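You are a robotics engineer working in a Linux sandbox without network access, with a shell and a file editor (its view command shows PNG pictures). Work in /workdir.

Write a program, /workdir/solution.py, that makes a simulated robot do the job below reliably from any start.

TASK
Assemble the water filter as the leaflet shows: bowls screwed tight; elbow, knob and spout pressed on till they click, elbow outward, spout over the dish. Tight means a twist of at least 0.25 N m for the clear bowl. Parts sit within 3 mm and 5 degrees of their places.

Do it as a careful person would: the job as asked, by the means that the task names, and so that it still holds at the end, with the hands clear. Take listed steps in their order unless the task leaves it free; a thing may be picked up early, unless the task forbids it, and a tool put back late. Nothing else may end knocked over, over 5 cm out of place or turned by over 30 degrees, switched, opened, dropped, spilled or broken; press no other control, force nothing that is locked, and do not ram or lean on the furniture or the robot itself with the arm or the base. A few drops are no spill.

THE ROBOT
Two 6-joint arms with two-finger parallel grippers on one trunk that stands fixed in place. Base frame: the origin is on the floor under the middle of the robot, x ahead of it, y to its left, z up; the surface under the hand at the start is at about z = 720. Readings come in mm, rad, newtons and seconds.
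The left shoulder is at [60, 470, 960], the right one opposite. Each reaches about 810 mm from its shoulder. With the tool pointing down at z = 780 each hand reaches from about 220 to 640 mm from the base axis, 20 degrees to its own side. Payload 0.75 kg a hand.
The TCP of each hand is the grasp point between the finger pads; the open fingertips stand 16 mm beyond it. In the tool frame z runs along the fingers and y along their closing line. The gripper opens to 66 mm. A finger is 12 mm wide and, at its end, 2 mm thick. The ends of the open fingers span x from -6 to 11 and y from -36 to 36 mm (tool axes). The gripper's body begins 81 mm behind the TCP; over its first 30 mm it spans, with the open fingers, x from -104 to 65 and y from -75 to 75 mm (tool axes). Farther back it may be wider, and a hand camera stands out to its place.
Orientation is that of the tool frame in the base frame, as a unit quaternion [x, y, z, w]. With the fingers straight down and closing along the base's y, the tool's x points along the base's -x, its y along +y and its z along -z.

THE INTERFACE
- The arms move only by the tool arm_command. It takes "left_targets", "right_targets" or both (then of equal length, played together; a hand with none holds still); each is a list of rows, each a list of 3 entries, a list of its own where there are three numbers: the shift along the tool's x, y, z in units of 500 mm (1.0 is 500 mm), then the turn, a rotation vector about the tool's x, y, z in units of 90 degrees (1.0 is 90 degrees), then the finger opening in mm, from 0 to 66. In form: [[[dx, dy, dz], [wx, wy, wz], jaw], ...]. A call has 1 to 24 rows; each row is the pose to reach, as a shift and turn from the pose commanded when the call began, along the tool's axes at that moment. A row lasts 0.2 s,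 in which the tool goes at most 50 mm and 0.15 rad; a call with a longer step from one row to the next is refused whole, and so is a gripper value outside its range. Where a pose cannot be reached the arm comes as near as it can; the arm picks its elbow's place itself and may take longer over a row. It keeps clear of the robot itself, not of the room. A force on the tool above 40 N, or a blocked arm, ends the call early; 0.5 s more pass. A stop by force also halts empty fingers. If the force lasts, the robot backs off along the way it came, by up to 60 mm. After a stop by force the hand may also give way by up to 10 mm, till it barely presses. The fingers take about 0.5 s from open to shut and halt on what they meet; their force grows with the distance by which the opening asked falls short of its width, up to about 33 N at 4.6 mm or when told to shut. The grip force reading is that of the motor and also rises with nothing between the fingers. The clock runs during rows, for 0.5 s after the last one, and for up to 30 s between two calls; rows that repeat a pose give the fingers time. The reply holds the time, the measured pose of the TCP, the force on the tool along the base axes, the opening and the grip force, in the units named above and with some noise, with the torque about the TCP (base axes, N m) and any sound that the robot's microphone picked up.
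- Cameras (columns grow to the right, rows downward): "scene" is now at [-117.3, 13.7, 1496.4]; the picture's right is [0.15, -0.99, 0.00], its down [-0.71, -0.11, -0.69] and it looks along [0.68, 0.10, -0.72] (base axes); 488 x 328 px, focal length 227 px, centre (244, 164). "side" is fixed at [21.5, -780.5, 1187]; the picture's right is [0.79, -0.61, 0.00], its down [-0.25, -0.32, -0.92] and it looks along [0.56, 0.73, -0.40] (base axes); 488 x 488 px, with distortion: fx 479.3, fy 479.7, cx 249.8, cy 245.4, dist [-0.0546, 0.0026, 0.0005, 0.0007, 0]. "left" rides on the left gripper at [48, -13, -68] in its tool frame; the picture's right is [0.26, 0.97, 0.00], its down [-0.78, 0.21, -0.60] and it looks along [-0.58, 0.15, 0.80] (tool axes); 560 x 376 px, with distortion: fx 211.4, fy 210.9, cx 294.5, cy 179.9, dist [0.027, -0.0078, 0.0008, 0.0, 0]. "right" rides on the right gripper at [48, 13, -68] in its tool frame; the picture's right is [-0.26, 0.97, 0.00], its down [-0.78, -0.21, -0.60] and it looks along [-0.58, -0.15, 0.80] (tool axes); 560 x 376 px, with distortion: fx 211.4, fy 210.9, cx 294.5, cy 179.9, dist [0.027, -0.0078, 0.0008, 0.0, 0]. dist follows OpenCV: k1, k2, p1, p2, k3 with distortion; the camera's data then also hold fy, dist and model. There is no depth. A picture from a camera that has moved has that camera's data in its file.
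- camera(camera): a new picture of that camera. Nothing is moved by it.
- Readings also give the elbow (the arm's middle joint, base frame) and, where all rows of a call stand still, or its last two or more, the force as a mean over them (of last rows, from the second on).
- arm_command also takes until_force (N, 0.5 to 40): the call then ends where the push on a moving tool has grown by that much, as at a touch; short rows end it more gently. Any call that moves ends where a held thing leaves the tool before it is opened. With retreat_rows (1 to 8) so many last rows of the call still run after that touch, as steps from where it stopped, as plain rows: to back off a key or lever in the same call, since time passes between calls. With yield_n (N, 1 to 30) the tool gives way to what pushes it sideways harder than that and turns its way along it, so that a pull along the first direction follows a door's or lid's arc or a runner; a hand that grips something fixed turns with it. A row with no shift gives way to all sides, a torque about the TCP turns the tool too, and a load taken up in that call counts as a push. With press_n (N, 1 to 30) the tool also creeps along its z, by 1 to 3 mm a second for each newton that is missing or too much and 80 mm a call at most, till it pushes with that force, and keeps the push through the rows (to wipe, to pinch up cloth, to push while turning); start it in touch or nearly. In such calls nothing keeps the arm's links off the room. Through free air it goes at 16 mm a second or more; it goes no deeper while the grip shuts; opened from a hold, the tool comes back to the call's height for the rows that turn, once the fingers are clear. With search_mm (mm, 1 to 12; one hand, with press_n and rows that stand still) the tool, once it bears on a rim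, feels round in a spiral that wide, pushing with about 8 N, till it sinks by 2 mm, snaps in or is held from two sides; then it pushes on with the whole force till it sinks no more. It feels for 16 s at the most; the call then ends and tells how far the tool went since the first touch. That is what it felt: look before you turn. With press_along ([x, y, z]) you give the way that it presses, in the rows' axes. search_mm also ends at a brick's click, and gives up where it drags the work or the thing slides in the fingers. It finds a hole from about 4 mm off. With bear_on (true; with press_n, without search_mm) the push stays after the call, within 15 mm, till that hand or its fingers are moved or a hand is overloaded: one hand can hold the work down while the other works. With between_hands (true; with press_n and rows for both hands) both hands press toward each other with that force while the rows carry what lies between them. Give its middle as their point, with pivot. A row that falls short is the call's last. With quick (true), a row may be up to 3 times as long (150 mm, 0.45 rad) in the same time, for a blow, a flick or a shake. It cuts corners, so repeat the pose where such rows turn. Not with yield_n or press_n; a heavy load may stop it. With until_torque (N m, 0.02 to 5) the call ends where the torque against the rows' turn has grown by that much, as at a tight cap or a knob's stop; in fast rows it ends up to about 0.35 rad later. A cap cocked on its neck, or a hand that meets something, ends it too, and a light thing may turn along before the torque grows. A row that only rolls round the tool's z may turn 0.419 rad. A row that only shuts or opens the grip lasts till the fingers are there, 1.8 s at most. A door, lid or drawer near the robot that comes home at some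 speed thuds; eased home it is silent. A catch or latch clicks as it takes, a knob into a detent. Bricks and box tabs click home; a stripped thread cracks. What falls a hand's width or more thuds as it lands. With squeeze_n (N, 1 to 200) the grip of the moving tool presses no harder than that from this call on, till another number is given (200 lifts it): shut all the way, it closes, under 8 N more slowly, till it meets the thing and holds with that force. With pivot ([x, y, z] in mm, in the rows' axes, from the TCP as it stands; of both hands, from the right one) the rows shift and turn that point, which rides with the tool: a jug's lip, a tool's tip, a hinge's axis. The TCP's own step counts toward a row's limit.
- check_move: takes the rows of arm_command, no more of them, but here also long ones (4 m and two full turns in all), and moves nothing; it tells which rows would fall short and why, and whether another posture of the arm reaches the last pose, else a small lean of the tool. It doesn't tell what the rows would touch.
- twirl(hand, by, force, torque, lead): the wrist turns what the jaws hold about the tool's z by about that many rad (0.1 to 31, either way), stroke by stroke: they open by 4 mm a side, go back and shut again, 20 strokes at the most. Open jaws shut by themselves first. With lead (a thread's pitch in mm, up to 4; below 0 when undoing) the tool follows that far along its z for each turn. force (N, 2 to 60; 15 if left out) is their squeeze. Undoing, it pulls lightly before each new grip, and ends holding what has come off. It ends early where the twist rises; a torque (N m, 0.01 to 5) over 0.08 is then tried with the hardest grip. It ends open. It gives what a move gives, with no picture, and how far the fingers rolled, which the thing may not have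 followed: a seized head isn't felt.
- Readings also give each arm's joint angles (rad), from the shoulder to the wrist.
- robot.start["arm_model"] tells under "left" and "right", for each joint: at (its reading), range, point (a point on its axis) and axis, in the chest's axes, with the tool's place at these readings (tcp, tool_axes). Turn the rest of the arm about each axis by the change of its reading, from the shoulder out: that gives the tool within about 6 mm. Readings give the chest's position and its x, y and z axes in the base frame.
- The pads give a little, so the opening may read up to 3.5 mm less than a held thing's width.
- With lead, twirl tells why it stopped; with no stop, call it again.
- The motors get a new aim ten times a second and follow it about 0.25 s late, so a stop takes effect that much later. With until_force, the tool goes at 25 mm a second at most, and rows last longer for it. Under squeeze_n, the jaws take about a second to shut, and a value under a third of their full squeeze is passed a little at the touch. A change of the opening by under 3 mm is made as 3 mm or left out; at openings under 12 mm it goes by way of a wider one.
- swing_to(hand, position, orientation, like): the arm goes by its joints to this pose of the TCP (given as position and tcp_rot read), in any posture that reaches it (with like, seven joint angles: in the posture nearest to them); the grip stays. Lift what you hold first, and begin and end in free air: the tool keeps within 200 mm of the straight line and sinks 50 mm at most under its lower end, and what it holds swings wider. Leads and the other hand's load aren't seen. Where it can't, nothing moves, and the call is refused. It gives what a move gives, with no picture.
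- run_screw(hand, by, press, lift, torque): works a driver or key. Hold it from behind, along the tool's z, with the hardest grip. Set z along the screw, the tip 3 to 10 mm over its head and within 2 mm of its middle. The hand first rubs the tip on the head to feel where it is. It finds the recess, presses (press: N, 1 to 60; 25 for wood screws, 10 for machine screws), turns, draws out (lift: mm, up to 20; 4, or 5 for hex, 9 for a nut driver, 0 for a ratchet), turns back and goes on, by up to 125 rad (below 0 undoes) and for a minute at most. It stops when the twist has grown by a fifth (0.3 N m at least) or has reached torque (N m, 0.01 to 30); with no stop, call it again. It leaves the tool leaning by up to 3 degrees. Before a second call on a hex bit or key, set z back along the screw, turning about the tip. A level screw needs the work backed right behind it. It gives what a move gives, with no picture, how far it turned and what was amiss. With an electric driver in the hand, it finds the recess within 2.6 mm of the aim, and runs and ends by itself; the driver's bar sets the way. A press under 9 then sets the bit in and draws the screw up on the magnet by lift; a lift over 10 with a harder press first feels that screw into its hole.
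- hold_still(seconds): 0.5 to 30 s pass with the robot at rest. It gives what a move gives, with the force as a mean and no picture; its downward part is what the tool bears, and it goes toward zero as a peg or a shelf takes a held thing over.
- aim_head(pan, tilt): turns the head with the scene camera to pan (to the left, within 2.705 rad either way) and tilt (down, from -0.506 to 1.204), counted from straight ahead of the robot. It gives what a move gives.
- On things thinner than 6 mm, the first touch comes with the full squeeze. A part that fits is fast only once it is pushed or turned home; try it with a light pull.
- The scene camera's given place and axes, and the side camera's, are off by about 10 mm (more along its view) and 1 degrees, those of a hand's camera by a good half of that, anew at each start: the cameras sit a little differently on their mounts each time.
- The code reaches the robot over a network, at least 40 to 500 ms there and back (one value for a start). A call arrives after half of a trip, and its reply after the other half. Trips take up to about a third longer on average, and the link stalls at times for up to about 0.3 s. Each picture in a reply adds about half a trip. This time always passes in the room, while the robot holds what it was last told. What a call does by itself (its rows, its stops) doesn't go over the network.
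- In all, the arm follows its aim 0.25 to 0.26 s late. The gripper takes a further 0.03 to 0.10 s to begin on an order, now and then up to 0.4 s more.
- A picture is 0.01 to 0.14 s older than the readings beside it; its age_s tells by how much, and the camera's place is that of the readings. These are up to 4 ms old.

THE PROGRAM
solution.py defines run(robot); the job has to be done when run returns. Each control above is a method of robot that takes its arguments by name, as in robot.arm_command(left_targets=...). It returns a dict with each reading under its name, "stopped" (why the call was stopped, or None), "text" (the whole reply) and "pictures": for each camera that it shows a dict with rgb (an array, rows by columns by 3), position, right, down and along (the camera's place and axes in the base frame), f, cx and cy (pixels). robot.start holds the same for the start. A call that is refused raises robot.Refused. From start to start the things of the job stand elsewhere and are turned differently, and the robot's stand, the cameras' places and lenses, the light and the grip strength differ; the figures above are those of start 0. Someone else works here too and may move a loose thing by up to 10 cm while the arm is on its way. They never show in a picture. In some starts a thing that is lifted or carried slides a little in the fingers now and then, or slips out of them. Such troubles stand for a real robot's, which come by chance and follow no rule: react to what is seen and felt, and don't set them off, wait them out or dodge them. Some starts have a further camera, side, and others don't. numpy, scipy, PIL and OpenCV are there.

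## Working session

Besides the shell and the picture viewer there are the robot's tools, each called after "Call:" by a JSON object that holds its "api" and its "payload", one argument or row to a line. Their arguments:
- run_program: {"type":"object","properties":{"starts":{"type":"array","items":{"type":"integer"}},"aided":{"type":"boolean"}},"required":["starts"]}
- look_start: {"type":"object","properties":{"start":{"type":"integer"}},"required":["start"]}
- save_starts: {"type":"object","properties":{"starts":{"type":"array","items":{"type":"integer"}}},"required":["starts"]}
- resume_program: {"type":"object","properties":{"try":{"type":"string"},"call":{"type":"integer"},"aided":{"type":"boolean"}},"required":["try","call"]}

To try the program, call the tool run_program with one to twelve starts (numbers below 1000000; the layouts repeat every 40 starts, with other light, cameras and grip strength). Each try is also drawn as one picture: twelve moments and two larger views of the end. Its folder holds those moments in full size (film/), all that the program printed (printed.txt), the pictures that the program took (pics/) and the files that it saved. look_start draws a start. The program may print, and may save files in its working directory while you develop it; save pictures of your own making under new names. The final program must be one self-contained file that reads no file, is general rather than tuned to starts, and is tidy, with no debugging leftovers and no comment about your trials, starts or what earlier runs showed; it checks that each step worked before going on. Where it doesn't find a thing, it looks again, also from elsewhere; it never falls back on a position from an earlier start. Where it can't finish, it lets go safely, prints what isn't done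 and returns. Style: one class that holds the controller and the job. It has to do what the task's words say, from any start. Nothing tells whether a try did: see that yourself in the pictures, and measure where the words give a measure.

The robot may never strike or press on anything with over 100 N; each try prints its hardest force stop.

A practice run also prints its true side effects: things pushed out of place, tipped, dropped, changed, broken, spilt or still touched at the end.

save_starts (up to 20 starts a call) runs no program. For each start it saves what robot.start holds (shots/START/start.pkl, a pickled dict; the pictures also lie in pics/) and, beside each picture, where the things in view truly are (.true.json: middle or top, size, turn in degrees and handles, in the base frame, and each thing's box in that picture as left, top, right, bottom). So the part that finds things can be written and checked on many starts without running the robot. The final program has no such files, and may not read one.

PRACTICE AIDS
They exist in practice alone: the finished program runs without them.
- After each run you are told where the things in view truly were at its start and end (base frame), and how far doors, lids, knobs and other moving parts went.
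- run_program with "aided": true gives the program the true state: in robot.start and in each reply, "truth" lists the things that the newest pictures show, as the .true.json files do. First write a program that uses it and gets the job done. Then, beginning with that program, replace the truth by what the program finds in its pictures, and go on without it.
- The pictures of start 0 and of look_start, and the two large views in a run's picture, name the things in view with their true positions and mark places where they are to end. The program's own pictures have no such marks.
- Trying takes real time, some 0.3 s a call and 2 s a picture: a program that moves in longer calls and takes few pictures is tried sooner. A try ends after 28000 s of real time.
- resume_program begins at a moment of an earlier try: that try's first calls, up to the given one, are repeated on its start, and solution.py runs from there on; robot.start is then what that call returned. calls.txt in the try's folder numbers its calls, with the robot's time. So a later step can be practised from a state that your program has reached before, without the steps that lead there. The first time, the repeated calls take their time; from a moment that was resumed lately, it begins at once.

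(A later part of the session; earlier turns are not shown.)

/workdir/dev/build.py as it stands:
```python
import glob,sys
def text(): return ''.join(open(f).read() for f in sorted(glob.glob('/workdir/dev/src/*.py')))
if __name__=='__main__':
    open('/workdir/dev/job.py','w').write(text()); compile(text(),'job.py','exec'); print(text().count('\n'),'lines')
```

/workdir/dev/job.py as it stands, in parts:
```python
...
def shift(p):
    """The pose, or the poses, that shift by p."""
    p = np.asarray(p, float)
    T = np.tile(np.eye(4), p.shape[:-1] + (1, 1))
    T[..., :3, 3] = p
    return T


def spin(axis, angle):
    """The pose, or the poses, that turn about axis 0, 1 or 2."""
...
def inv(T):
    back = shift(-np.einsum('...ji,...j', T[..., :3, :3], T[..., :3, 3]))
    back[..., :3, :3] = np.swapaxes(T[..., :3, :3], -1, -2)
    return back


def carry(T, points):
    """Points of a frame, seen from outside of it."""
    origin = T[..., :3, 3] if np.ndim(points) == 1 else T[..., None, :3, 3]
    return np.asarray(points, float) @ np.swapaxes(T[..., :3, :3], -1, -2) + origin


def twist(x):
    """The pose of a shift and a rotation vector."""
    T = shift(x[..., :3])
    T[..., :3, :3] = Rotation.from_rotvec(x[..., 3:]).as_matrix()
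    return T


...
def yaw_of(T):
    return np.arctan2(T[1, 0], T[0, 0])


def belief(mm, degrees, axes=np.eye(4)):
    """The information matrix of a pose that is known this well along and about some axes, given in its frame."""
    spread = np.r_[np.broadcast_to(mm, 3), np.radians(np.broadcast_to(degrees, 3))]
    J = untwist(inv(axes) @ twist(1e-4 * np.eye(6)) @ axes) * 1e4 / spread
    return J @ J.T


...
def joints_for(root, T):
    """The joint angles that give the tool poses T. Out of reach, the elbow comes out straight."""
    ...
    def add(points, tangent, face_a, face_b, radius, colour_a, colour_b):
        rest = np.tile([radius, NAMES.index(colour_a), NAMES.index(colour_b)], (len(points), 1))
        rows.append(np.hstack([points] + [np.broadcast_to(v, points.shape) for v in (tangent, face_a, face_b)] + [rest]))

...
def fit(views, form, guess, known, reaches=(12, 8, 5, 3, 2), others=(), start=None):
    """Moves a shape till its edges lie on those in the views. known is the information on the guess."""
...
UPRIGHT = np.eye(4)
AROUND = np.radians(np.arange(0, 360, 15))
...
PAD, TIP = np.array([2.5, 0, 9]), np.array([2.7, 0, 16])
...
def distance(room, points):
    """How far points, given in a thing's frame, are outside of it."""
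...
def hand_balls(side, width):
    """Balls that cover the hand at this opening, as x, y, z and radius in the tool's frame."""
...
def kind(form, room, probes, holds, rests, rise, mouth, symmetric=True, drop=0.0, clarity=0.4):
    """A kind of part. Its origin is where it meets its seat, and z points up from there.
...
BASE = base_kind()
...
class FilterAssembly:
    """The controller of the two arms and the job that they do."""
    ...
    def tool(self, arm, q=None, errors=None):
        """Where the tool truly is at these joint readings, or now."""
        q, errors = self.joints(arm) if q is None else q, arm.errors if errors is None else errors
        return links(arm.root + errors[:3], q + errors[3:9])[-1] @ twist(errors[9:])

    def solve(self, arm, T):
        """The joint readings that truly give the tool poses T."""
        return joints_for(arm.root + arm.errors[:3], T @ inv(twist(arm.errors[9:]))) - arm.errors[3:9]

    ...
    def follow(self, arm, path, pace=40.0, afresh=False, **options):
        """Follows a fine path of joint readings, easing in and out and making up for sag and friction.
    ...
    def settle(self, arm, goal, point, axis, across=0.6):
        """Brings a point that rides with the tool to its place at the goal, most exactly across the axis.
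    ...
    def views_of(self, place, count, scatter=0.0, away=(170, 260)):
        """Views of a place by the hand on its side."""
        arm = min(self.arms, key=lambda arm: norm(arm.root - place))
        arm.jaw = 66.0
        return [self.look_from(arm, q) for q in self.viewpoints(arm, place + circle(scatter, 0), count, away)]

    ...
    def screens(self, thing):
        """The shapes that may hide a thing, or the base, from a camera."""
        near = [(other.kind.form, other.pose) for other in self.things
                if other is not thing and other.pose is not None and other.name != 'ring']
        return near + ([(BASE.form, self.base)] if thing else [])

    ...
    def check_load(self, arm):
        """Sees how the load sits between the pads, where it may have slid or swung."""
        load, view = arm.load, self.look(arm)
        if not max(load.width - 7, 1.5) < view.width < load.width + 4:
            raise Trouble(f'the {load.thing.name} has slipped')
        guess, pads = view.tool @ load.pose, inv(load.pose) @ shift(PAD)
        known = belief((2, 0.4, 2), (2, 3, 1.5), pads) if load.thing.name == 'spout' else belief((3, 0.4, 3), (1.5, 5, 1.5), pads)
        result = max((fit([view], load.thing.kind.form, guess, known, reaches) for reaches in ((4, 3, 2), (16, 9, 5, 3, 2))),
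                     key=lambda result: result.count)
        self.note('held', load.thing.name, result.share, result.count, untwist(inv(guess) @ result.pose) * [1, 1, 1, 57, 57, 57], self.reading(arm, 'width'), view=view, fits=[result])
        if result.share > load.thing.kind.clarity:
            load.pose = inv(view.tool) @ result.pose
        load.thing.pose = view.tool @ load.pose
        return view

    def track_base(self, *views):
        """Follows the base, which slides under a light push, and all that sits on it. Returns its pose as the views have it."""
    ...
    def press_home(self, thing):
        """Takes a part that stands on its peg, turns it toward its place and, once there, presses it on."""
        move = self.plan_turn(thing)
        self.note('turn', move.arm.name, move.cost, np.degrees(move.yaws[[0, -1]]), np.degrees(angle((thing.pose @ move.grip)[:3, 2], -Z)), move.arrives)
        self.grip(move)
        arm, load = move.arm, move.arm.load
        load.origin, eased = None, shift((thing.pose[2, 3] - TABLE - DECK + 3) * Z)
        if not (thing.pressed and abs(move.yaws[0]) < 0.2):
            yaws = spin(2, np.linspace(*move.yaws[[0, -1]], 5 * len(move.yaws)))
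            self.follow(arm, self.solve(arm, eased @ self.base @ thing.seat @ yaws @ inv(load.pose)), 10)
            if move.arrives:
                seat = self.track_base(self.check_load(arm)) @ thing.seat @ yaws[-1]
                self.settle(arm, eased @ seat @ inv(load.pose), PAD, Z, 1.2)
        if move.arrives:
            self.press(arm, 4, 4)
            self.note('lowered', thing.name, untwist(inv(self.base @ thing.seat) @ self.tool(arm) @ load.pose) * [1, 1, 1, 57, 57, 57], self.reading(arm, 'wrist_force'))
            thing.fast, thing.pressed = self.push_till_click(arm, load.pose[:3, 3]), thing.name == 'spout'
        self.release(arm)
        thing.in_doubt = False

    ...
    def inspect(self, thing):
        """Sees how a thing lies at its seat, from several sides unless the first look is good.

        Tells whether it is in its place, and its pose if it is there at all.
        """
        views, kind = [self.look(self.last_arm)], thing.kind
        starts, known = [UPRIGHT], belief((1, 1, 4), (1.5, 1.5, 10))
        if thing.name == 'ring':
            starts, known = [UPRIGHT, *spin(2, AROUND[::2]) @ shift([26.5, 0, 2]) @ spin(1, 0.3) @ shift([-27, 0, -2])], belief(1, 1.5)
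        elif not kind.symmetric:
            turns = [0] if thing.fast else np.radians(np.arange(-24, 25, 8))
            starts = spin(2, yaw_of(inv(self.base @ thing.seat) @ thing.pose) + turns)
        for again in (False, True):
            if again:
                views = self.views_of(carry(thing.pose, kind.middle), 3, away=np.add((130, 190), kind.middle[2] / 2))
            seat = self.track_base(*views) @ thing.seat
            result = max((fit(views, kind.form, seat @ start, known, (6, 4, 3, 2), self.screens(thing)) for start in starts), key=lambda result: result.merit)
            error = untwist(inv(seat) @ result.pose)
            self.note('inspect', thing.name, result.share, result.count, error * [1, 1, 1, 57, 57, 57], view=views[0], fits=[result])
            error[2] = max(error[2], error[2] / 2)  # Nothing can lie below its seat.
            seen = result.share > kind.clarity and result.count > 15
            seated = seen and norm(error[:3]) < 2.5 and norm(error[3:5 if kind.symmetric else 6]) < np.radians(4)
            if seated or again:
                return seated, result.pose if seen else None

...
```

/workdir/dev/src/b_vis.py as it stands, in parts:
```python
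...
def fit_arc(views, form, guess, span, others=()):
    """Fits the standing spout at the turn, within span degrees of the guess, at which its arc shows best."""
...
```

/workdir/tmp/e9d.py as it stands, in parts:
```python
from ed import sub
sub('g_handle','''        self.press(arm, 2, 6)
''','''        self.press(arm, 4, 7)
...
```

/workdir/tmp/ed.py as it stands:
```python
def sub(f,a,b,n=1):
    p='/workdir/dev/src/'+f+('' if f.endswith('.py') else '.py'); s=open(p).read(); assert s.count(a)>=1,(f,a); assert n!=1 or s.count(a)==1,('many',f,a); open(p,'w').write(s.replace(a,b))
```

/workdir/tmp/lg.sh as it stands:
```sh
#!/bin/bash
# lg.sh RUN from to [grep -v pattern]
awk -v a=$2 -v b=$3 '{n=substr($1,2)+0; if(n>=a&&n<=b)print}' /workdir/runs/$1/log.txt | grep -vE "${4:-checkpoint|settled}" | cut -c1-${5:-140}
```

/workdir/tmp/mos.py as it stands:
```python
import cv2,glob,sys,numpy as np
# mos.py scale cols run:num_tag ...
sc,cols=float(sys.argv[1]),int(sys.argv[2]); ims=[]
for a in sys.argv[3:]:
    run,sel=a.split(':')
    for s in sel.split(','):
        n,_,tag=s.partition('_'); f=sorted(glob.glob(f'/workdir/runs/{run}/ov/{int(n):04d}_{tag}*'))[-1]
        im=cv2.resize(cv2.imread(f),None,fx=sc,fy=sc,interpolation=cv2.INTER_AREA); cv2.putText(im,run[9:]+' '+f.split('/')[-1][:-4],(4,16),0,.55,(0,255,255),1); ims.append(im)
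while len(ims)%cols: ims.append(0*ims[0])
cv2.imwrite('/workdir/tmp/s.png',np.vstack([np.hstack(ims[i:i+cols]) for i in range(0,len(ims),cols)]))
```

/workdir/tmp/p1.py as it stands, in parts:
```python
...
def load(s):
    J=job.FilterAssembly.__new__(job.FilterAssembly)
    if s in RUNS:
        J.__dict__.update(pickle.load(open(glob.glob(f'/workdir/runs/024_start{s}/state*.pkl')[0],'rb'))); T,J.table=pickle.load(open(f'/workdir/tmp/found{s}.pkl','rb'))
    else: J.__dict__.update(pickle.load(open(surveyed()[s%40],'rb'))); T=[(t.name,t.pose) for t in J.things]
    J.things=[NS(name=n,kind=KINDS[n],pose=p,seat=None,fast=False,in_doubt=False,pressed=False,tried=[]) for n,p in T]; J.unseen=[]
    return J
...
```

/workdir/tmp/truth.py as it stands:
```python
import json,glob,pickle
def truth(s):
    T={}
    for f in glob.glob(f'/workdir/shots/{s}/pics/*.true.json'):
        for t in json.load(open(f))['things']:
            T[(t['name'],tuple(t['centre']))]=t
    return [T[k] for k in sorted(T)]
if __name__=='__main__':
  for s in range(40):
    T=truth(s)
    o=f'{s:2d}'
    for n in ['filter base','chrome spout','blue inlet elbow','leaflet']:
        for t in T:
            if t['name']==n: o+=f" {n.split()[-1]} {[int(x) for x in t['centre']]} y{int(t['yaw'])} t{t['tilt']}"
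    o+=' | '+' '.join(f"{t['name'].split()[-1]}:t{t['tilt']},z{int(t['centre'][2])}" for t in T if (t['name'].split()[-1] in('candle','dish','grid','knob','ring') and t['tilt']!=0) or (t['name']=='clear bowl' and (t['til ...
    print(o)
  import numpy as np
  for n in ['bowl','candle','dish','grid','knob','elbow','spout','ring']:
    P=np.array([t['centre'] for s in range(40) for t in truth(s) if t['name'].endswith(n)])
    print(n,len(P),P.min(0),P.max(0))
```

```bash
cd /workdir/tmp && cat > e10b.py <<'EOF'
from ed import sub
sub('g_handle','''        guess, pads = view.tool @ load.pose, inv(load.pose) @ shift(PAD)
        known = belief((2, 0.4, 2), (2, 3, 1.5), pads) if load.thing.name == 'spout' else belief((3, 0.4, 3), (1.5, 5, 1.5), pads)
        result = max((fit([view], load.thing.kind.form, guess, known, reaches) for reaches in ((4, 3, 2), (16, 9, 5, 3, 2))),
                     key=lambda result: result.count)
''','''        guess, pads, kind = view.tool @ load.pose, inv(load.pose) @ shift(PAD), load.thing.kind
        if load.thing.name == 'spout' and load.thing.seat is not None:
            result = fit_arc([view], kind.form, guess, 14)
            seen = result.merit > 0.25
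        else:
            mm, degrees = ((2, 0.4, 2), (2, 3, 1.5)) if load.thing.name == 'spout' else ((3, 0.4, 3), (1.5, 5, 1.5))
            results = [fit([view], kind.form, guess, belief(mm, degrees, pads), reaches)
                       for reaches in ((4, 3, 2), (16, 9, 5, 3, 2))]
            result = max(results, key=lambda result: result.count)
            seen = result.share > kind.clarity
''')
sub('g_handle','''        if result.share > load.thing.kind.clarity:
            load.pose''','''        if seen:
            load.pose''')
sub('g_handle','''        if not (thing.pressed and abs(move.yaws[0]) < 0.2):
            yaws = spin(2, np.linspace(*move.yaws[[0, -1]], 5 * len(move.yaws)))
            self.follow(arm, self.solve(arm, eased @ self.base @ thing.seat @ yaws @ inv(load.pose)), 10)
            if move.arrives:
                seat = self.track_base(self.check_load(arm)) @ thing.seat @ yaws[-1]
                self.settle(arm, eased @ seat @ inv(load.pose), PAD, Z, 1.2)
''','''        if not (thing.pressed and abs(move.yaws[0]) < 0.06):
            yaws = spin(2, np.linspace(*move.yaws[[0, -1]], 5 * len(move.yaws)))
            self.follow(arm, self.solve(arm, eased @ self.base @ thing.seat @ yaws @ inv(load.pose)), 10)
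            for look in range(3 * move.arrives):
                seat = self.track_base(self.check_load(arm)) @ thing.seat @ yaws[-1]
                if look and abs(yaw_of(inv(seat) @ thing.pose)) < np.radians(1.5):
                    break
                self.settle(arm, eased @ seat @ inv(load.pose), PAD, Z, 1.2)
''')
a='''        views, kind = [self.look(self.last_arm)], thing.kind
        starts, known = [UPRIGHT], belief((1, 1, 4), (1.5, 1.5, 10))
        if thing.name == 'ring':
            starts, known = [UPRIGHT, *spin(2, AROUND[::2]) @ shift([26.5, 0, 2]) @ spin(1, 0.3) @ shift([-27, 0, -2])], belief(1, 1.5)
        elif not kind.symmetric:
            turns = [0] if thing.fast else np.radians(np.arange(-24, 25, 8))
            starts = spin(2, yaw_of(inv(self.base @ thing.seat) @ thing.pose) + turns)
        for again in (False, True):
            if again:
                views = self.views_of(carry(thing.pose, kind.middle), 3, away=np.add((130, 190), kind.middle[2] / 2))
            seat = self.track_base(*views) @ thing.seat
            result = max((fit(views, kind.form, seat @ start, known, (6, 4, 3, 2), self.screens(thing)) for start in starts), key=lambda result: result.merit)
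'''
b='''        kind, others, yaw = thing.kind, self.screens(thing), yaw_of(inv(self.base @ thing.seat) @ thing.pose)
        starts, known = [UPRIGHT], belief((1, 1, 4), (1.5, 1.5, 10))
        if thing.name == 'ring':
            cocked = spin(2, AROUND[::2]) @ shift([26.5, 0, 2]) @ spin(1, 0.3) @ shift([-27, 0, -2])
            starts, known = [UPRIGHT, *cocked], belief(1, 1.5)
        elif thing.name == 'elbow':
            starts = spin(2, yaw + np.radians([0] if thing.fast else np.arange(-24, 25, 8)))
        for again in [True] if thing.name == 'spout' else [False, True]:
            away = np.add((130, 190), kind.middle[2] / 2)
            views = self.views_of(carry(thing.pose, kind.middle), 3, away=away) if again else [self.look(self.last_arm)]
            seat = self.track_base(*views) @ thing.seat
            if thing.name == 'spout':
                result = fit_arc(views, kind.form, seat @ spin(2, yaw), 180, others)
            else:
                results = [fit(views, kind.form, seat @ start, known, (6, 4, 3, 2), others) for start in starts]
                result = max(results, key=lambda result: result.merit)
'''
sub('g_handle',a,b)
EOF
python3 e10b.py && cd .. && python3 dev/build.py; sh tmp/lg.sh 041_start1006 380 560 'checkpoint|settled|stroke|tighten' 170
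```

```text
1840 lines
#382 gripped [51.4] [32.8]
#384 held bowl 0.78 157 [-0.09 -0.25 -2.02 -0.28 -0.09 -0.00] [51.4]
#387 held bowl 0.65 131 [-0.45 -0.16 0.97 -0.13 0.98 0.00] [51.4]
#387 base 0.68 74 [1.87 1.00 0.75 -0.03 0.02 -0.15]
#390 lowered bowl [-0.02 8.1 38.4 1.28 -0.73 0.30] [1.30 -0.90 4.6] None
#391 lowered bowl [-5.2 7.6 36.1 0.71 -0.51 3.2] [-5.5 2.20 6.9] None
#391 lowered bowl [-5.2 7.6 36.1 0.71 -0.51 3.2] [-5.5 2.20 6.9] None
#395 held bowl 0.63 128 [2.78 -0.49 0.08 -0.32 -1.88 -0.03] [51.4]
#395 base 0.72 74 [0.51 -1.21 0.44 0.00 -0.02 -0.16]
#398 lowered bowl [1.89 5.9 32.3 0.86 -0.07 0.08] [-0.30 0.00 0.20] None
#399 lowered bowl [-0.06 5.6 30.7 1.46 -0.11 1.49] [1.10 0.70 3.5] None
#399 lowered bowl [-0.06 5.6 30.7 1.46 -0.11 1.49] [1.10 0.70 3.5] None
#403 held bowl 0.69 139 [0.18 -0.07 -0.52 -0.04 -0.23 -0.01] [51.4]
#403 base 0.73 86 [0.27 1.23 0.50 -0.02 -0.00 -0.11]
#407 lowered bowl [0.06 5.1 32.4 0.13 -1.01 0.29] [0.80 -1.50 4.5] None
#408 lowered bowl [-5.0 -1.64 32.1 0.35 -1.14 -4.0] [-1.00 0.10 1.30] None
#408 lowered bowl [-5.0 -1.64 32.1 0.35 -1.14 -4.0] [-1.00 0.10 1.30] None
#410 trouble the bowl does not go into its seat
#430 base 0.90 522 [-1.24 -0.72 -0.06 0.07 -0.10 0.08]
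#441 found bowl 1.26 0.81 [544.9 315.3 749.2 -1.71 0.84 1.65]
#441 move bowl left 1.10 22.71 70.00 52 True
#444 close bowl 0.00 0 [0.03 3.0 0.10 -1.35 0.01 -0.06]
#444 trouble the bowl is not where it was
#456 base 0.89 620 [0.14 -0.14 -0.53 0.28 0.07 0.05]
#466 found bowl 1.21 0.79 [483.2 195.1 748.0 -1.21 1.27 1.15]
#466 move bowl left 1.22 35.21 60.00 52 True
#468 close bowl 0.77 168 [1.19 -1.16 -0.79 0.38 -0.89 0.01]
#470 close bowl 0.70 154 [-0.12 0.34 -0.37 0.26 0.06 0.00]
#474 gripped [51.0] [32.6]
#476 held bowl 0.53 111 [1.31 -0.89 0.04 -0.80 -0.61 -0.02] [51.0]
#479 held bowl 0.58 121 [0.17 0.01 -0.08 -0.07 0.09 0.00] [51.0]
#479 base 0.90 164 [1.00 0.43 -0.33 0.25 0.05 -0.18]
#485 lowered bowl [0.05 -0.01 8.6 0.03 -0.43 0.38] [-3.0 3.2 6.6] None
#485 lowered bowl [0.05 -0.01 8.6 0.03 -0.43 0.38] [-3.0 3.2 6.6] None
#490 base 1.00 61 [-0.91 -1.11 0.83 0.06 0.02 0.16]
#497 base 1.00 64 [-0.72 0.78 0.43 -0.05 0.03 0.37]
#503 base 1.00 64 [-0.35 0.33 0.44 -0.01 0.07 0.11]
#509 base 1.00 64 [-1.80 1.30 0.30 -0.04 0.08 0.43]
#515 base 1.00 63 [-0.35 0.25 0.26 -0.04 0.08 0.10]
#522 base 0.98 62 [-0.58 0.58 0.39 -0.02 0.03 0.10]
#528 base 0.98 62 [0.15 0.23 0.43 -0.02 0.07 0.07]
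#535 base 0.98 64 [-1.71 1.50 0.40 -0.02 0.10 0.44]
#541 base 0.95 61 [-0.53 0.86 0.34 -0.07 0.08 0.20]
#557 base 0.90 104 [-1.12 1.04 0.12 0.08 0.03 0.03]
#557 inspect bowl 0.38 61 [-0.68 0.06 -2.05 -0.52 -0.66 0.01]
#557 truth base [418.0, -42.0] -88.0 bowl[1, 134, 81] y34 t0
#557 move bowl left 1.08 32.90 60.00 52 True
#559 close bowl 0.66 143 [-0.06 0.44 -0.26 0.96 -1.31 0.05]
```

```bash
cd /workdir && sh tmp/lg.sh 041_start1006 150 383 'checkpoint|stroke|tighten|hook|raised' 150 | grep -E "truth|trouble|move|lowered|found|inspect"; sh tmp/lg.sh 041_start1006 383 410 'checkpoint' 150 | grep settled; python3 tmp/mos.py 0.6 2 041_start1006:387_held,395_held,403_held,384_held
```

```text
#154 found ring 0.94 0.66 [285.1 46.9 726.5 0.10 -0.17 -0.01]
#154 move ring left 1.27 11.55 12.00 4 True
#183 inspect ring 1.00 27 [-0.26 0.17 -0.12 -0.21 -0.09 -0.00]
#183 truth base [425.0, -48.0] -90.0 ring[0, 133, 30] y-165 t0
#183 move ring left 1.98 20.34 23.20 4 True
#208 inspect ring 1.00 27 [-0.05 -0.17 0.01 -0.09 -0.23 -0.00]
#208 truth base [425.0, -48.0] -90.0 ring[1, 46, 30] y-125 t0 ring[0, 133, 30] y-165 t0
#208 move ring right 1.48 0.67 12.00 4 True
#240 inspect ring 0.69 29 [-0.77 1.18 -0.13 -0.00 -0.32 -0.00]
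#240 truth base [425.0, -48.0] -90.0 ring[1, 46, 30] y-125 t0 ring[0, 133, 30] y-165 t0 ring[0, -40, 30] y-59 t0
#240 move sediment left 0.20 0.72 0.00 40 True
#254 trouble forced drop of sediment
#277 found sediment 1.24 0.89 [334.7 217.9 737.4 -1.17 1.25 1.16]
#277 move sediment left 9.58 14.92 0.00 40 False
#301 move sediment left 0.93 40.00 50.00 40 True
#318 lowered sediment [0.80 -0.64 14.3 -0.46 -0.22 0.77] [-0.80 -0.60 0.90] None
#319 lowered sediment [2.01 -0.14 -0.03 -0.87 -0.86 0.31] [-12.0 6.1 8.1] None
#323 inspect sediment 0.71 94 [0.22 -0.19 -0.27 -0.16 0.78 0.00]
#323 truth base [425.0, -48.0] -90.0 candle[0, 133, 75] y-157 t0
#323 move carbon left 0.41 20.30 20.00 40 True
#341 lowered carbon [-6.0 -6.3 25.6 -0.93 1.40 0.62] [0.30 -0.70 0.60] None
#342 lowered carbon [-4.8 0.14 -1.62 -1.05 2.74 1.55] [0.40 -0.90 1.60] stopped in row 7 (left hand): it sank and bears again, or is held from two sid
#346 inspect carbon 0.63 27 [0.10 -0.06 0.50 0.23 0.35 0.00]
#346 truth base [425.0, -48.0] -90.0 candle[0, 46, 75] y-165 t0
#346 move ceramic left 0.92 50.16 50.00 40 True
#369 lowered ceramic [-3.4 -3.5 27.2 -1.20 0.75 -0.16] [-1.80 3.2 1.30] None
#370 lowered ceramic [-1.31 -4.3 0.29 -3.2 1.23 0.23] [-0.80 0.00 4.8] None
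#374 inspect ceramic 0.89 118 [0.00 0.66 0.17 -0.48 -0.33 0.00]
#374 truth base [425.0, -48.0] -90.0 candle[0, -40, 75] y98 t0
#374 move bowl left 1.06 11.85 80.00 52 True
#389 settled 0 [-7.7 2.51 -20.2 1.42 1.69 0.07]
#397 settled 0 [-5.6 3.0 -14.4 0.40 0.92 -0.07]
#406 settled 1 [-7.1 1.41 -14.9 1.38 0.83 -0.28]
```

View /workdir/tmp/s.png

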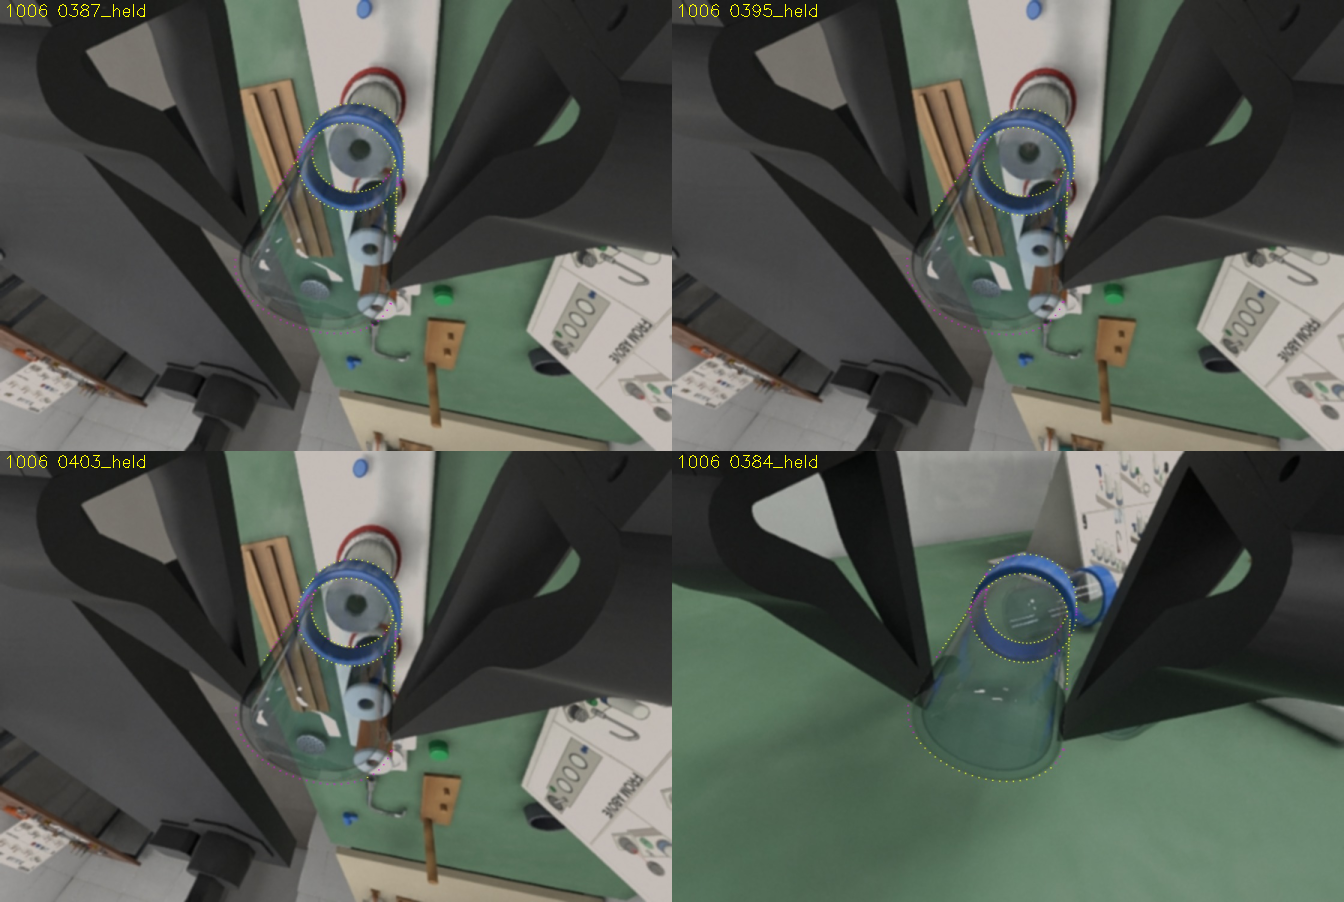

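```bash
cd /workdir && cat tmp/cl.py; python3 tmp/cl.py 041_start1006 left 386 400; ls runs/041_start1006/film | head -20
```

```text
import re,sys
run,side,a,b=sys.argv[1],sys.argv[2],int(sys.argv[3]),int(sys.argv[4])
for l in open(f'/workdir/runs/{run}/calls_dev.txt'):
    m=re.match(r'#(\d+) (\w+) (.*?) :: (.*)',l)
    if m and a<=int(m[1])<=b:
        g=lambda k:re.search(side+'_'+k+r': ([^|]*)',l)[1].strip()
        extra=' | '.join(x.strip() for x in m[4].split('|') if x.strip() and not re.match(r'\s*(left_|right_|chest|head|clock)',x))
        print(m[1],m[3][:50] if m[2]!='swing_to' else 'swing',g('position'),g('wrist_force'),g('width'),extra[:110])
386 {'left_targets': 4} [407.9, 88.3, 923.0] [0.5, -0.7, 0.0] 51.4 left joints allow a turn about the tool's z of: [3.84, -2.094]
388 {'left_targets': 1} [410.1, 89.4, 922.6] [-3.9, 2.7, 1.2] 51.4 left joints allow a turn about the tool's z of: [3.84, -2.094]
389 {'left_targets': 12} [414.4, 88.6, 859.1] [-4.3, 4.0, 15.3] 51.4 left joints allow a turn about the tool's z of: [3.665, -2.269]
390 {'left_targets': 7, 'press_n': 4, 'press_along': [ [415.3, 88.6, 859.3] [1.3, -0.9, 4.6] 51.4 left joints allow a turn about the tool's z of: [3.84, -2.269]
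391 {'left_targets': 7, 'press_n': 4, 'press_along': [ [415.9, 92.8, 857.5] [-5.5, 2.2, 6.9] 51.4 left joints allow a turn about the tool's z of: [3.665, -2.269] | the left tool went since the first touch: [0
392 {'left_targets': 7} [420.7, 94.7, 919.7] [2.6, -2.0, -3.1] 51.4 left joints allow a turn about the tool's z of: [3.84, -2.094]
393 swing [420.4, 94.9, 919.0] [0.3, 0.3, -0.8] 51.4 
394 {'left_targets': 3} [410.7, 90.4, 921.0] [-3.2, 1.3, -0.2] 51.4 left joints allow a turn about the tool's z of: [3.84, -2.094]
396 {'left_targets': 1} [410.7, 89.4, 921.9] [-0.2, 1.5, -4.0] 51.4 left joints allow a turn about the tool's z of: [4.014, -2.094]
397 {'left_targets': 12} [414.5, 86.0, 853.6] [-5.0, 4.7, 12.5] 51.4 left joints allow a turn about the tool's z of: [3.84, -2.269]
398 {'left_targets': 7, 'press_n': 4, 'press_along': [ [414.3, 85.6, 853.5] [-0.3, 0.0, 0.2] 51.4 left joints allow a turn about the tool's z of: [3.84, -2.269]
399 {'left_targets': 7, 'press_n': 4, 'press_along': [ [413.2, 87.6, 852.1] [1.1, 0.7, 3.5] 51.4 left joints allow a turn about the tool's z of: [3.665, -2.269] | the left tool went since the first touch: [-
400 {'left_targets': 7} [409.8, 89.7, 916.8] [2.5, -1.0, -3.0] 51.4 left joints allow a turn about the tool's z of: [3.84, -2.094]
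00_0s.png
01_51s.png
02_101s.png
03_195s.png
04_308s.png
05_473s.png
06_771s.png
07_949s.png
08_1170s.png
09_1445s.png
10_1780s.png
11_2096s.png
```

```bash
cd /workdir && cat > tmp/c3.py <<'EOF'
import sys,re; sys.path.insert(0,'/workdir/dev')
from harness import *
J=job.FilterAssembly.__new__(job.FilterAssembly); J.__dict__.update(pickle.load(open('/workdir/runs/041_start1006/state374.pkl','rb')))
for l in open('/workdir/runs/041_start1006/calls_dev.txt'):
    if l.startswith('#389 '):
        print(l[:900])
        g=lambda k:np.array(eval(re.search('left_'+k+r': ([^|]*)',l)[1]))
        T=twist(np.r_[g('position'),Rotation.from_quat(g('tcp_rot')).as_rotvec()]); a=J.arms[0]; q=joints_for(a.root,T); T=J.tool(a,q)
        print(q, (inv(J.base)@T).round(2))
        B=hand_balls(1,52); P=carry(T,B[:,:3])
        for t in J.things:
            if t.pose is not None:
                d=distance(t.kind.room,carry(inv(t.pose),P))-B[:,3]; print(t.name,d.min().round(1),B[d.argmin()])
        d=distance(BASE.room,carry(inv(J.base),P))-B[:,3]; print('base',d.min(),B[d.argmin()],carry(inv(J.base),P[d.argmin()]))
        print((P[:,2]-B[:,3]).min()-720)
EOF
python3 tmp/c3.py
```

```text
#389 arm_command {'left_targets': 12} :: clock: 751.3 | left_position: [414.4, 88.6, 859.1] | left_tcp_rot: [-0.448, 0.631, -0.368, -0.516] | left_wrist_force: [-4.3, 4.0, 15.3] | left_moment: [1.88, -0.56, -0.32] | left_width: 51.4 | left_grasp_force: 32.8 | left_joint angles: [0.438, 0.822, 0.0, 1.581, 1.513, 1.354, 0.752] | left_elbow: [295.9, 359.9, 1120.9] | right_position: [355.9, -514.8, 1028.9] | right_tcp_rot: [0.075, 0.996, -0.004, 0.047] | right_wrist_force: [0.0, -0.1, 0.9] | right_moment: [0.02, 0.01, -0.02] | right_width: 65.9 | right_grasp_force: 0.0 | right_joint angles: [-0.15, -0.251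, 0.0, 1.948, 0.0, 1.351, -0.002] | right_elbow: [42.9, -467.2, 1265.1] | left joints allow a turn about the tool's z of: [3.665, -2.269] | chest position: [-0.2, -0.0, 959.9] | chest axes: [[1.0, 0.0, 0.0003], [0.0, 1.0, 0.0], [-0.0003, 0.0, 1.0]] | head pan, tilt: [-0.176, 1.044] | 

[-0.44  0.82  1.58 -1.51  1.35 -0.75] [[ -0.08  -0.96  -0.25  10.14]
 [ -0.13   0.26  -0.96 143.69]
 [  0.99  -0.05  -0.15 148.05]
 [  0.     0.     0.     1.  ]]
leaflet 131.9 [-14. -58. -84.  23.]
stand 384.9 [ -3.  -28.3  16.    0. ]
rack 138.0 [-19.56  48.31 -30.     1.38]
ring 86.2 [ -96.    0. -111.   28.]
sediment 15.8 [-10.92  28.2   -6.     0.66]
carbon 64.9 [ -3. -26.  16.   0.]
ceramic 146.6 [ -3.  -28.3  16.    0. ]
bowl 77.3 [ -96.    0. -111.   28.]
elbow 588.6 [ -3.  -28.3  16.    0. ]
knob 298.5 [ -3.  -28.3  16.    0. ]
dish 482.0 [ -3.  -28.3  16.    0. ]
grid 320.4 [-3.  28.3 16.   0. ]
spout 399.0 [ -3.  -28.3  16.    0. ]
ring 176.9 [ -3.  -28.3  16.    0. ]
bowl 69.2 [ -96.    0. -111.   28.]
ring 124.2 [ -3. -26.  16.   0.]
bowl 38.7 [ -96.    0. -111.   28.]
base 29.29236986667886 [ -96.    0. -111.   28.] [ 46.14 262.37  69.59]
41.58711183079458
```

```bash
cd /workdir && tail -22 runs/041_start202/log.txt | cut -c1-150; tail -16 runs/041_start1008/log.txt | cut -c1-150; ls runs/041_start202/*.pkl runs/041_start1008/*.pkl runs/041_start202/*.png; python3 - <<'EOF'
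import cv2,glob,numpy as np,os
ims=[]
for r in ('041_start202','041_start1008'):
    P=sorted(glob.glob(f'/workdir/runs/{r}/pics/*.png'),key=lambda p:int(os.path.basename(p).split('_')[0]))
    ims.append(np.hstack([cv2.imread(p)[::-1,::-1] for p in P[-4:-1]]))
cv2.imwrite('/workdir/tmp/s.png',np.vstack(ims))
EOF
```

```text
#314 move ceramic left 1.61 49.85 50.00 40 True
#318 close ceramic 0.88 136 [0.62 1.08 -0.41 -0.11 -0.47 -0.44]
#320 close ceramic 0.86 131 [0.07 -0.04 -0.48 0.05 -0.07 0.00]
#322 settled 1 [-0.78 -0.63 -0.65 -0.04 0.00 -0.23]
#323 gripped [38.5] [33.3]
#325 held ceramic 0.88 113 [0.26 -2.26 0.78 0.18 0.35 -0.02] [38.5]
#326 trouble stopped in row 5 (left hand): the held thing left the tool; the commanded pose is now the measured one
#338 base 0.89 597 [1.12 0.18 0.30 0.12 0.04 0.14]
#350 found ceramic 1.12 0.76 [508.8 -42.3 738.6 -1.23 1.19 1.23]
#350 trouble no hand can bring the ceramic to its seat
#358 base 0.91 701 [0.17 -0.26 -0.07 0.20 -0.16 0.04]
#369 found ceramic 1.13 0.82 [508.8 -43.3 738.3 -1.23 1.20 1.23]
#369 trouble no hand can bring the ceramic to its seat
#377 base 0.88 614 [0.07 -0.23 -0.70 0.17 -0.07 -0.09]
#389 found ceramic 1.00 0.81 [505.6 52.4 738.3 1.18 1.22 -1.19]
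#389 trouble no hand can bring the ceramic to its seat
#398 base 0.92 764 [0.28 0.24 -0.34 0.19 -0.10 0.00]
#408 found ceramic 1.06 0.79 [508.5 -42.3 738.5 -1.23 1.19 1.24]
#408 trouble no hand can bring the ceramic to its seat
#417 base 0.90 787 [-0.63 -0.48 0.10 0.26 -0.03 0.09]
#428 found ceramic 1.05 0.79 [508.6 -42.7 738.4 -1.24 1.19 1.23]
#428 trouble no hand can bring the ceramic to its seat
#214 trouble no hand can bring the ring to its seat
#224 base 0.92 926 [-0.27 -0.31 0.13 -0.01 -0.27 -0.00]
#235 found ring 1.24 0.77 [375.8 132.4 720.4 -0.01 -0.01 -0.01]
#235 trouble no hand can bring the ring to its seat
#243 base 0.95 866 [0.54 0.21 -0.11 -0.07 -0.16 0.01]
#255 found ring 1.17 0.75 [375.2 132.2 719.8 -0.02 -0.05 -0.00]
#255 trouble no hand can bring the ring to its seat
#264 base 0.91 839 [0.02 0.19 0.30 -0.02 -0.18 -0.09]
#274 found ring 1.24 0.81 [375.9 132.2 720.1 -0.04 -0.08 0.03]
#274 trouble no hand can bring the ring to its seat
#283 base 0.96 914 [0.03 0.13 -0.21 -0.04 -0.14 0.04]
#294 found ring 1.22 0.79 [375.7 132.2 719.6 -0.05 -0.06 -0.02]
#294 trouble no hand can bring the ring to its seat
#303 base 0.91 964 [-0.27 -0.28 0.30 -0.07 -0.20 -0.02]
#314 found ring 1.31 0.84 [375.9 131.8 720.2 0.00 -0.08 -0.00]
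#314 trouble no hand can bring the ring to its seat
runs/041_start1008/notes.pkl
runs/041_start1008/servo.pkl
runs/041_start1008/state112.pkl
runs/041_start1008/state176.pkl
runs/041_start1008/state214.pkl
runs/041_start1008/state93.pkl
runs/041_start202/film.png
runs/041_start202/notes.pkl
runs/041_start202/servo.pkl
runs/041_start202/state113.pkl
runs/041_start202/state166.pkl
runs/041_start202/state194.pkl
runs/041_start202/state259.pkl
runs/041_start202/state285.pkl
runs/041_start202/state314.pkl
runs/041_start202/state93.pkl
```

View /workdir/tmp/s.png

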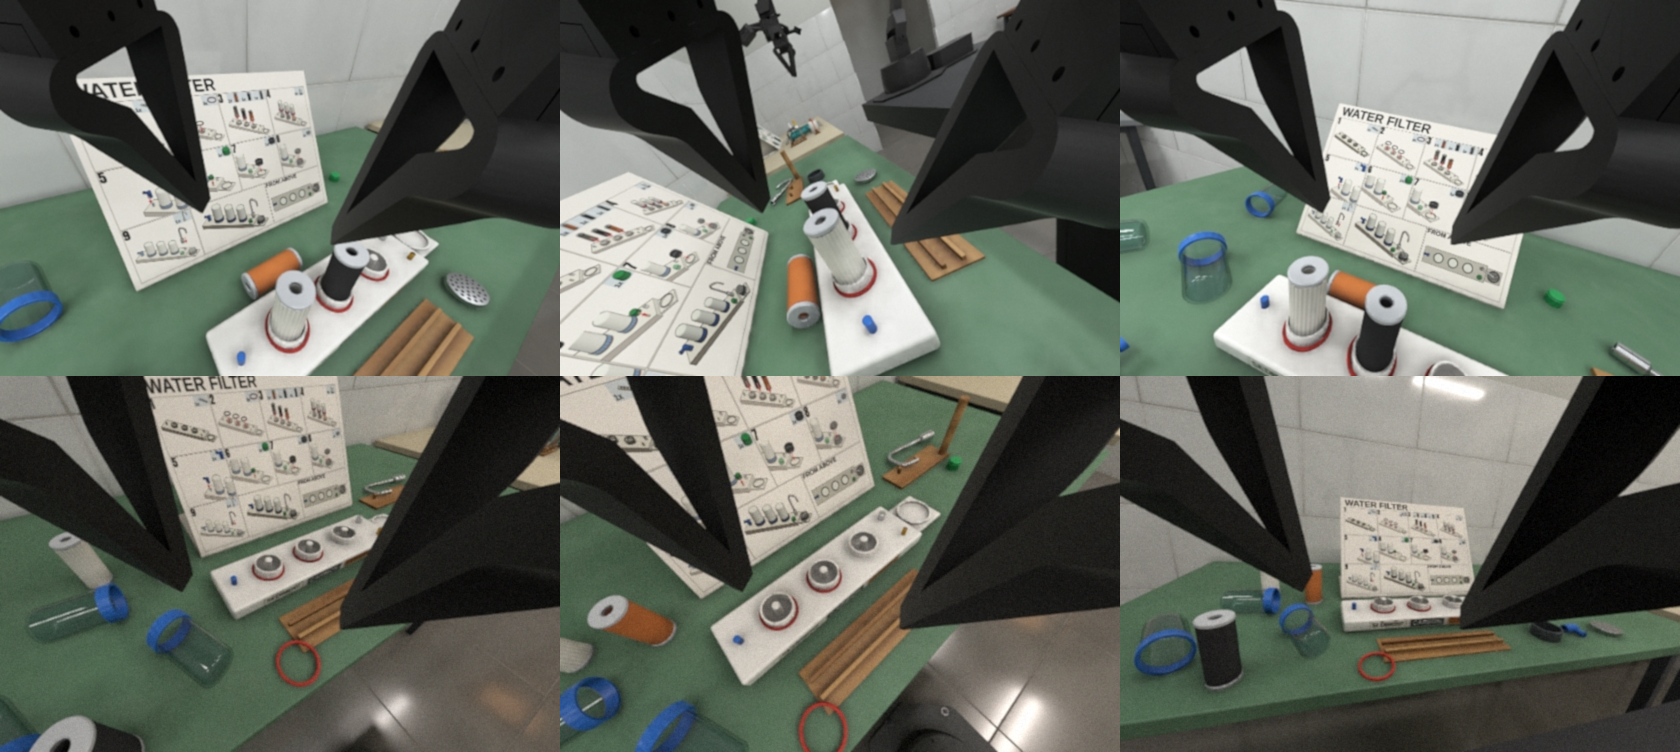

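```bash
cd /workdir && for r in runs/031* runs/034* runs/039* runs/041_start20*; do echo "$r: $(grep -E 'trouble' $r/log.txt | sed -E 's/^#([0-9]+) trouble /\1:/; s/stopped in row [0-9]+ \((left|right) hand\): //; s/; the commanded.*//' | cut -c1-44 | head -4 | tr '\n' '|')"; done
```

```text
runs/031_start41: 329:the bowl is not where it was|461:the base is not where it was|798:the spout is not where it was|858:no hand can bring the spout to its seat|
runs/031_start42: 760:the held thing left the tool|763:there is no free way for the arm|818:no hand can bring the spout to its seat|824:no hand can bring the spout to its seat|
runs/031_start45: 158:the arm cannot go there|198:the arm cannot go there|984:the force on the tool passed its limit a|1012:the force on the tool passed its limit |
runs/031_start46: 625:no hand can bring the elbow to its seat|631:no hand can bring the elbow to its seat|637:no hand can bring the elbow to its seat|643:no hand can bring the elbow to its seat|
runs/031_start47: 872:no hand can bring the spout to its seat|879:no hand can bring the spout to its seat|885:no hand can bring the spout to its seat|891:no hand can bring the spout to its seat|
runs/031_start48: 549:the held thing left the tool|865:no hand can bring the spout to its seat|875:no hand can bring the spout to its seat|881:no hand can bring the spout to its seat|
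runs/034_start147: 357:the bowl is not where it was|407:the held thing left the tool|536:the bowl has slipped|537:the held thing left the tool|
runs/034_start148: 743:the elbow is not where it was|
runs/034_start150: 719:the elbow is not where it was|797:the knob is not where it was|
runs/034_start152: 1082:the spout is nowhere to be seen|1208:the spout is nowhere to be seen|1334:the spout is nowhere to be seen|1460:the spout is nowhere to be seen|
runs/034_start153: 317:the held thing left the tool|346:the held thing left the tool|366:the arm cannot go there|382:the arm cannot go there|
runs/034_start154: 159:the fingers missed the ring|189:the fingers missed the ring|268:no hand can bring the ring to its seat|277:no hand can bring the ring to its seat|
runs/039_start155: 
runs/039_start156: 325:the held thing left the tool|669:the held thing left the tool|955:the held thing left the tool|
runs/039_start157: 
runs/039_start159: 
runs/039_start180: 765:the knob is not where it was|
runs/039_start182: 
runs/039_start183: 123:the base is not where it was|127:the arm was blocked (hand on something o|139:the base is not where it was|145:the base is not where it was|
runs/039_start184: 162:the arm cannot go there|201:the arm cannot go there|668:the elbow is not where it was|
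runs/039_start185: 295:the bowl is not where it was|743:the knob does not go into its seat|
runs/039_start186: 731:the elbow is not where it was|794:the elbow is not where it was|893:the dish is not where it was|
runs/041_start200: 
runs/041_start201: 
runs/041_start202: 326:the held thing left the tool|350:no hand can bring the ceramic to its sea|369:no hand can bring the ceramic to its sea|389:no hand can bring the ceramic to its sea|
runs/041_start203: 230:there is no free way for the arm|
runs/041_start204: 
```

```bash
cd /workdir && grep -h "truth.*candle" runs/041_start100[5679]/log.txt runs/039_start156/log.txt runs/034_start153/log.txt | cut -c1-110; for r in 031_start42 031_start48 034_start147 034_start153 039_start156; do grep -E "move|left the tool|slipped|found" runs/$r/log.txt | grep -B1 -A1 -E "left the tool|slipped" | cut -c1-90 | sed "s/^/$r /" | grep -v -e '--' | grep -v trouble; done; python3 - <<'EOF'
import sys; sys.path.insert(0,'/workdir/tmp')
from truth import truth
for t in truth(3):
    print({k:v for k,v in t.items() if k!='box'}) if isinstance(t,dict) else print(t)
EOF
```

```text
#274 truth base [476.0, -98.0] -90.0 candle[2, 134, 75] y25 t0
#294 truth base [476.0, -98.0] -90.0 candle[1, 46, 75] y139 t0
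#339 truth base [476.0, -98.0] -90.0 candle[0, -41, 75] y121 t0
#323 truth base [425.0, -48.0] -90.0 candle[0, 133, 75] y-157 t0
#346 truth base [425.0, -48.0] -90.0 candle[0, 46, 75] y-165 t0
#374 truth base [425.0, -48.0] -90.0 candle[0, -40, 75] y98 t0
#215 truth base [425.0, 1.0] -90.0 candle[0, 133, 75] y-113 t0
#274 truth base [425.0, 1.0] -90.0 candle[1, 47, 75] y52 t0
#299 truth base [425.0, 1.0] -90.0 candle[0, -40, 75] y-118 t0
#236 truth base [475.0, -49.0] -90.0 candle[1, 134, 75] y-151 t0
#265 truth base [475.0, -49.0] -90.0 candle[0, 47, 75] y-19 t0
#324 truth base [475.0, -49.0] -90.0 candle[0, -41, 75] y56 t0
#265 truth base [475.0, -48.0] -90.0 candle[0, 133, 75] y-72 t0
#290 truth base [475.0, -48.0] -90.0 candle[0, 46, 75] y22 t0
#314 truth base [475.0, -48.0] -90.0 candle[-1, -40, 75] y157 t0
#254 truth base [475.0, -98.0] -90.0 candle[0, 133, 75] y88 t0
#279 truth base [475.0, -98.0] -90.0 candle[0, 46, 75] y50 t0
#306 truth base [475.0, -98.0] -90.0 candle[0, -41, 75] y174 t0
031_start42 #731 move spout right 7.57 4.30 11.94 80.00 9 False
031_start42 #818 found spout 0.73 0.62 0.43 [941.4 -616.6 727.9 -0.06 2.21 -2.17]
031_start48 #535 move bowl left 3.53 3.53 26.77 70.00 52 True
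031_start48 #569 found bowl 1.42 1.08 0.90 [459.6 455.1 749.2 -0.16 1.61 0.15]
034_start147 #396 move bowl left 1.24 1.24 44.19 50.00 52 True
034_start147 #424 found bowl 1.24 0.96 0.77 [447.4 536.6 749.6 -1.66 0.92 1.57]
034_start147 #525 move bowl left 5.26 1.50 32.11 13.00 52 False
034_start147 #555 found bowl 1.05 0.94 0.59 [670.4 215.3 751.1 -0.75 1.48 0.73]
034_start153 #306 move bowl left 1.06 1.06 33.94 60.00 52 True
034_start153 #338 found bowl 1.37 1.01 0.88 [764.7 252.9 750.4 0.88 1.44 -0.84]
034_start153 #338 move bowl left 2.15 2.15 32.42 60.00 58 True
034_start153 #401 found bowl 1.37 1.06 0.86 [325.5 386.8 749.3 0.52 1.55 -0.50]
039_start156 #314 move bowl left 1.18 1.18 26.46 70.00 52 True
039_start156 #347 found bowl 1.33 0.97 0.86 [508.7 423.2 750.9 -1.89 0.63 1.82]
039_start156 #657 move bowl left 1.57 1.57 32.00 60.00 52 True
039_start156 #691 found bowl 1.24 0.93 0.79 [465.1 297.5 749.6 1.65 0.93 -1.56]
039_start156 #945 move spout right 6.02 1.25 10.05 7.50 20 False
039_start156 #974 found spout 1.17 0.78 0.79 [537.2 -525.5 733.8 0.10 2.29 2.13]
{'name': 'blue inlet elbow', 'centre': [332.0, -290.0, 729.0], 'size': [36.0, 19.0, 34.0], 'yaw': 2.0, 'tilt': 92, 'foot_top_z': [717.0, 740.0]}
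{'name': 'carbon candle', 'centre': [658.0, 298.0, 767.0], 'size': [41.0, 41.0, 95.0], 'yaw': -70.0, 'tilt': 0, 'foot_top_z': [720.0, 815.0]}
{'name': 'ceramic candle', 'centre': [436.0, 317.0, 767.0], 'size': [41.0, 41.0, 95.0], 'yaw': 164.0, 'tilt': 0, 'foot_top_z': [720.0, 815.0]}
{'name': 'chrome spout', 'centre': [515.0, -412.0, 738.0], 'size': [90.0, 42.0, 157.0], 'yaw': 163.0, 'tilt': 93, 'foot_top_z': [699.0, 776.0]}
{'name': 'clear bowl', 'centre': [320.0, 190.0, 748.0], 'size': [58.0, 58.0, 99.0], 'yaw': 145.0, 'tilt': 92, 'foot_top_z': [717.0, 779.0]}
{'name': 'clear bowl', 'centre': [332.0, 416.0, 748.0], 'size': [58.0, 58.0, 99.0], 'yaw': -162.0, 'tilt': 92, 'foot_top_z': [717.0, 779.0]}
{'name': 'clear bowl', 'centre': [337.0, 311.0, 748.0], 'size': [58.0, 58.0, 99.0], 'yaw': -155.0, 'tilt': 92, 'foot_top_z': [717.0, 779.0]}
{'name': 'drip dish', 'centre': [448.0, -345.0, 732.0], 'size': [56.0, 56.0, 24.0], 'yaw': 10.0, 'tilt': 0, 'foot_top_z': [720.0, 744.0]}
{'name': 'drip grid', 'centre': [268.0, -188.0, 727.0], 'size': [56.0, 56.0, 14.0], 'yaw': 20.0, 'tilt': 0, 'foot_top_z': [720.0, 734.0]}
{'name': 'filter base', 'centre': [425.0, -48.0, 746.0], 'size': [447.0, 100.0, 52.0], 'yaw': -90.0, 'tilt': 0, 'foot_top_z': [720.0, 772.0]}
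{'name': 'green knob', 'centre': [512.0, -23.0, 730.0], 'size': [28.0, 28.0, 21.0], 'yaw': 93.0, 'tilt': 0, 'foot_top_z': [720.0, 741.0]}
{'name': 'leaflet', 'centre': [657.0, 16.0, 853.0], 'size': [420.0, 193.0, 265.0], 'yaw': -87.0, 'tilt': 0, 'foot_top_z': [720.0, 985.0]}
{'name': 'red seal ring', 'centre': [311.0, 67.0, 734.0], 'size': [58.0, 58.0, 4.0], 'yaw': -86.0, 'tilt': 0, 'foot_top_z': [732.0, 736.0]}
{'name': 'red seal ring', 'centre': [314.0, -97.0, 734.0], 'size': [58.0, 58.0, 4.0], 'yaw': -90.0, 'tilt': 0, 'foot_top_z': [732.0, 736.0]}
{'name': 'red seal ring', 'centre': [314.0, -22.0, 734.0], 'size': [58.0, 58.0, 4.0], 'yaw': -86.0, 'tilt': 0, 'foot_top_z': [732.0, 736.0]}
{'name': 'sediment candle', 'centre': [510.0, 224.0, 767.0], 'size': [41.0, 41.0, 95.0], 'yaw': 76.0, 'tilt': 0, 'foot_top_z': [720.0, 815.0]}
```

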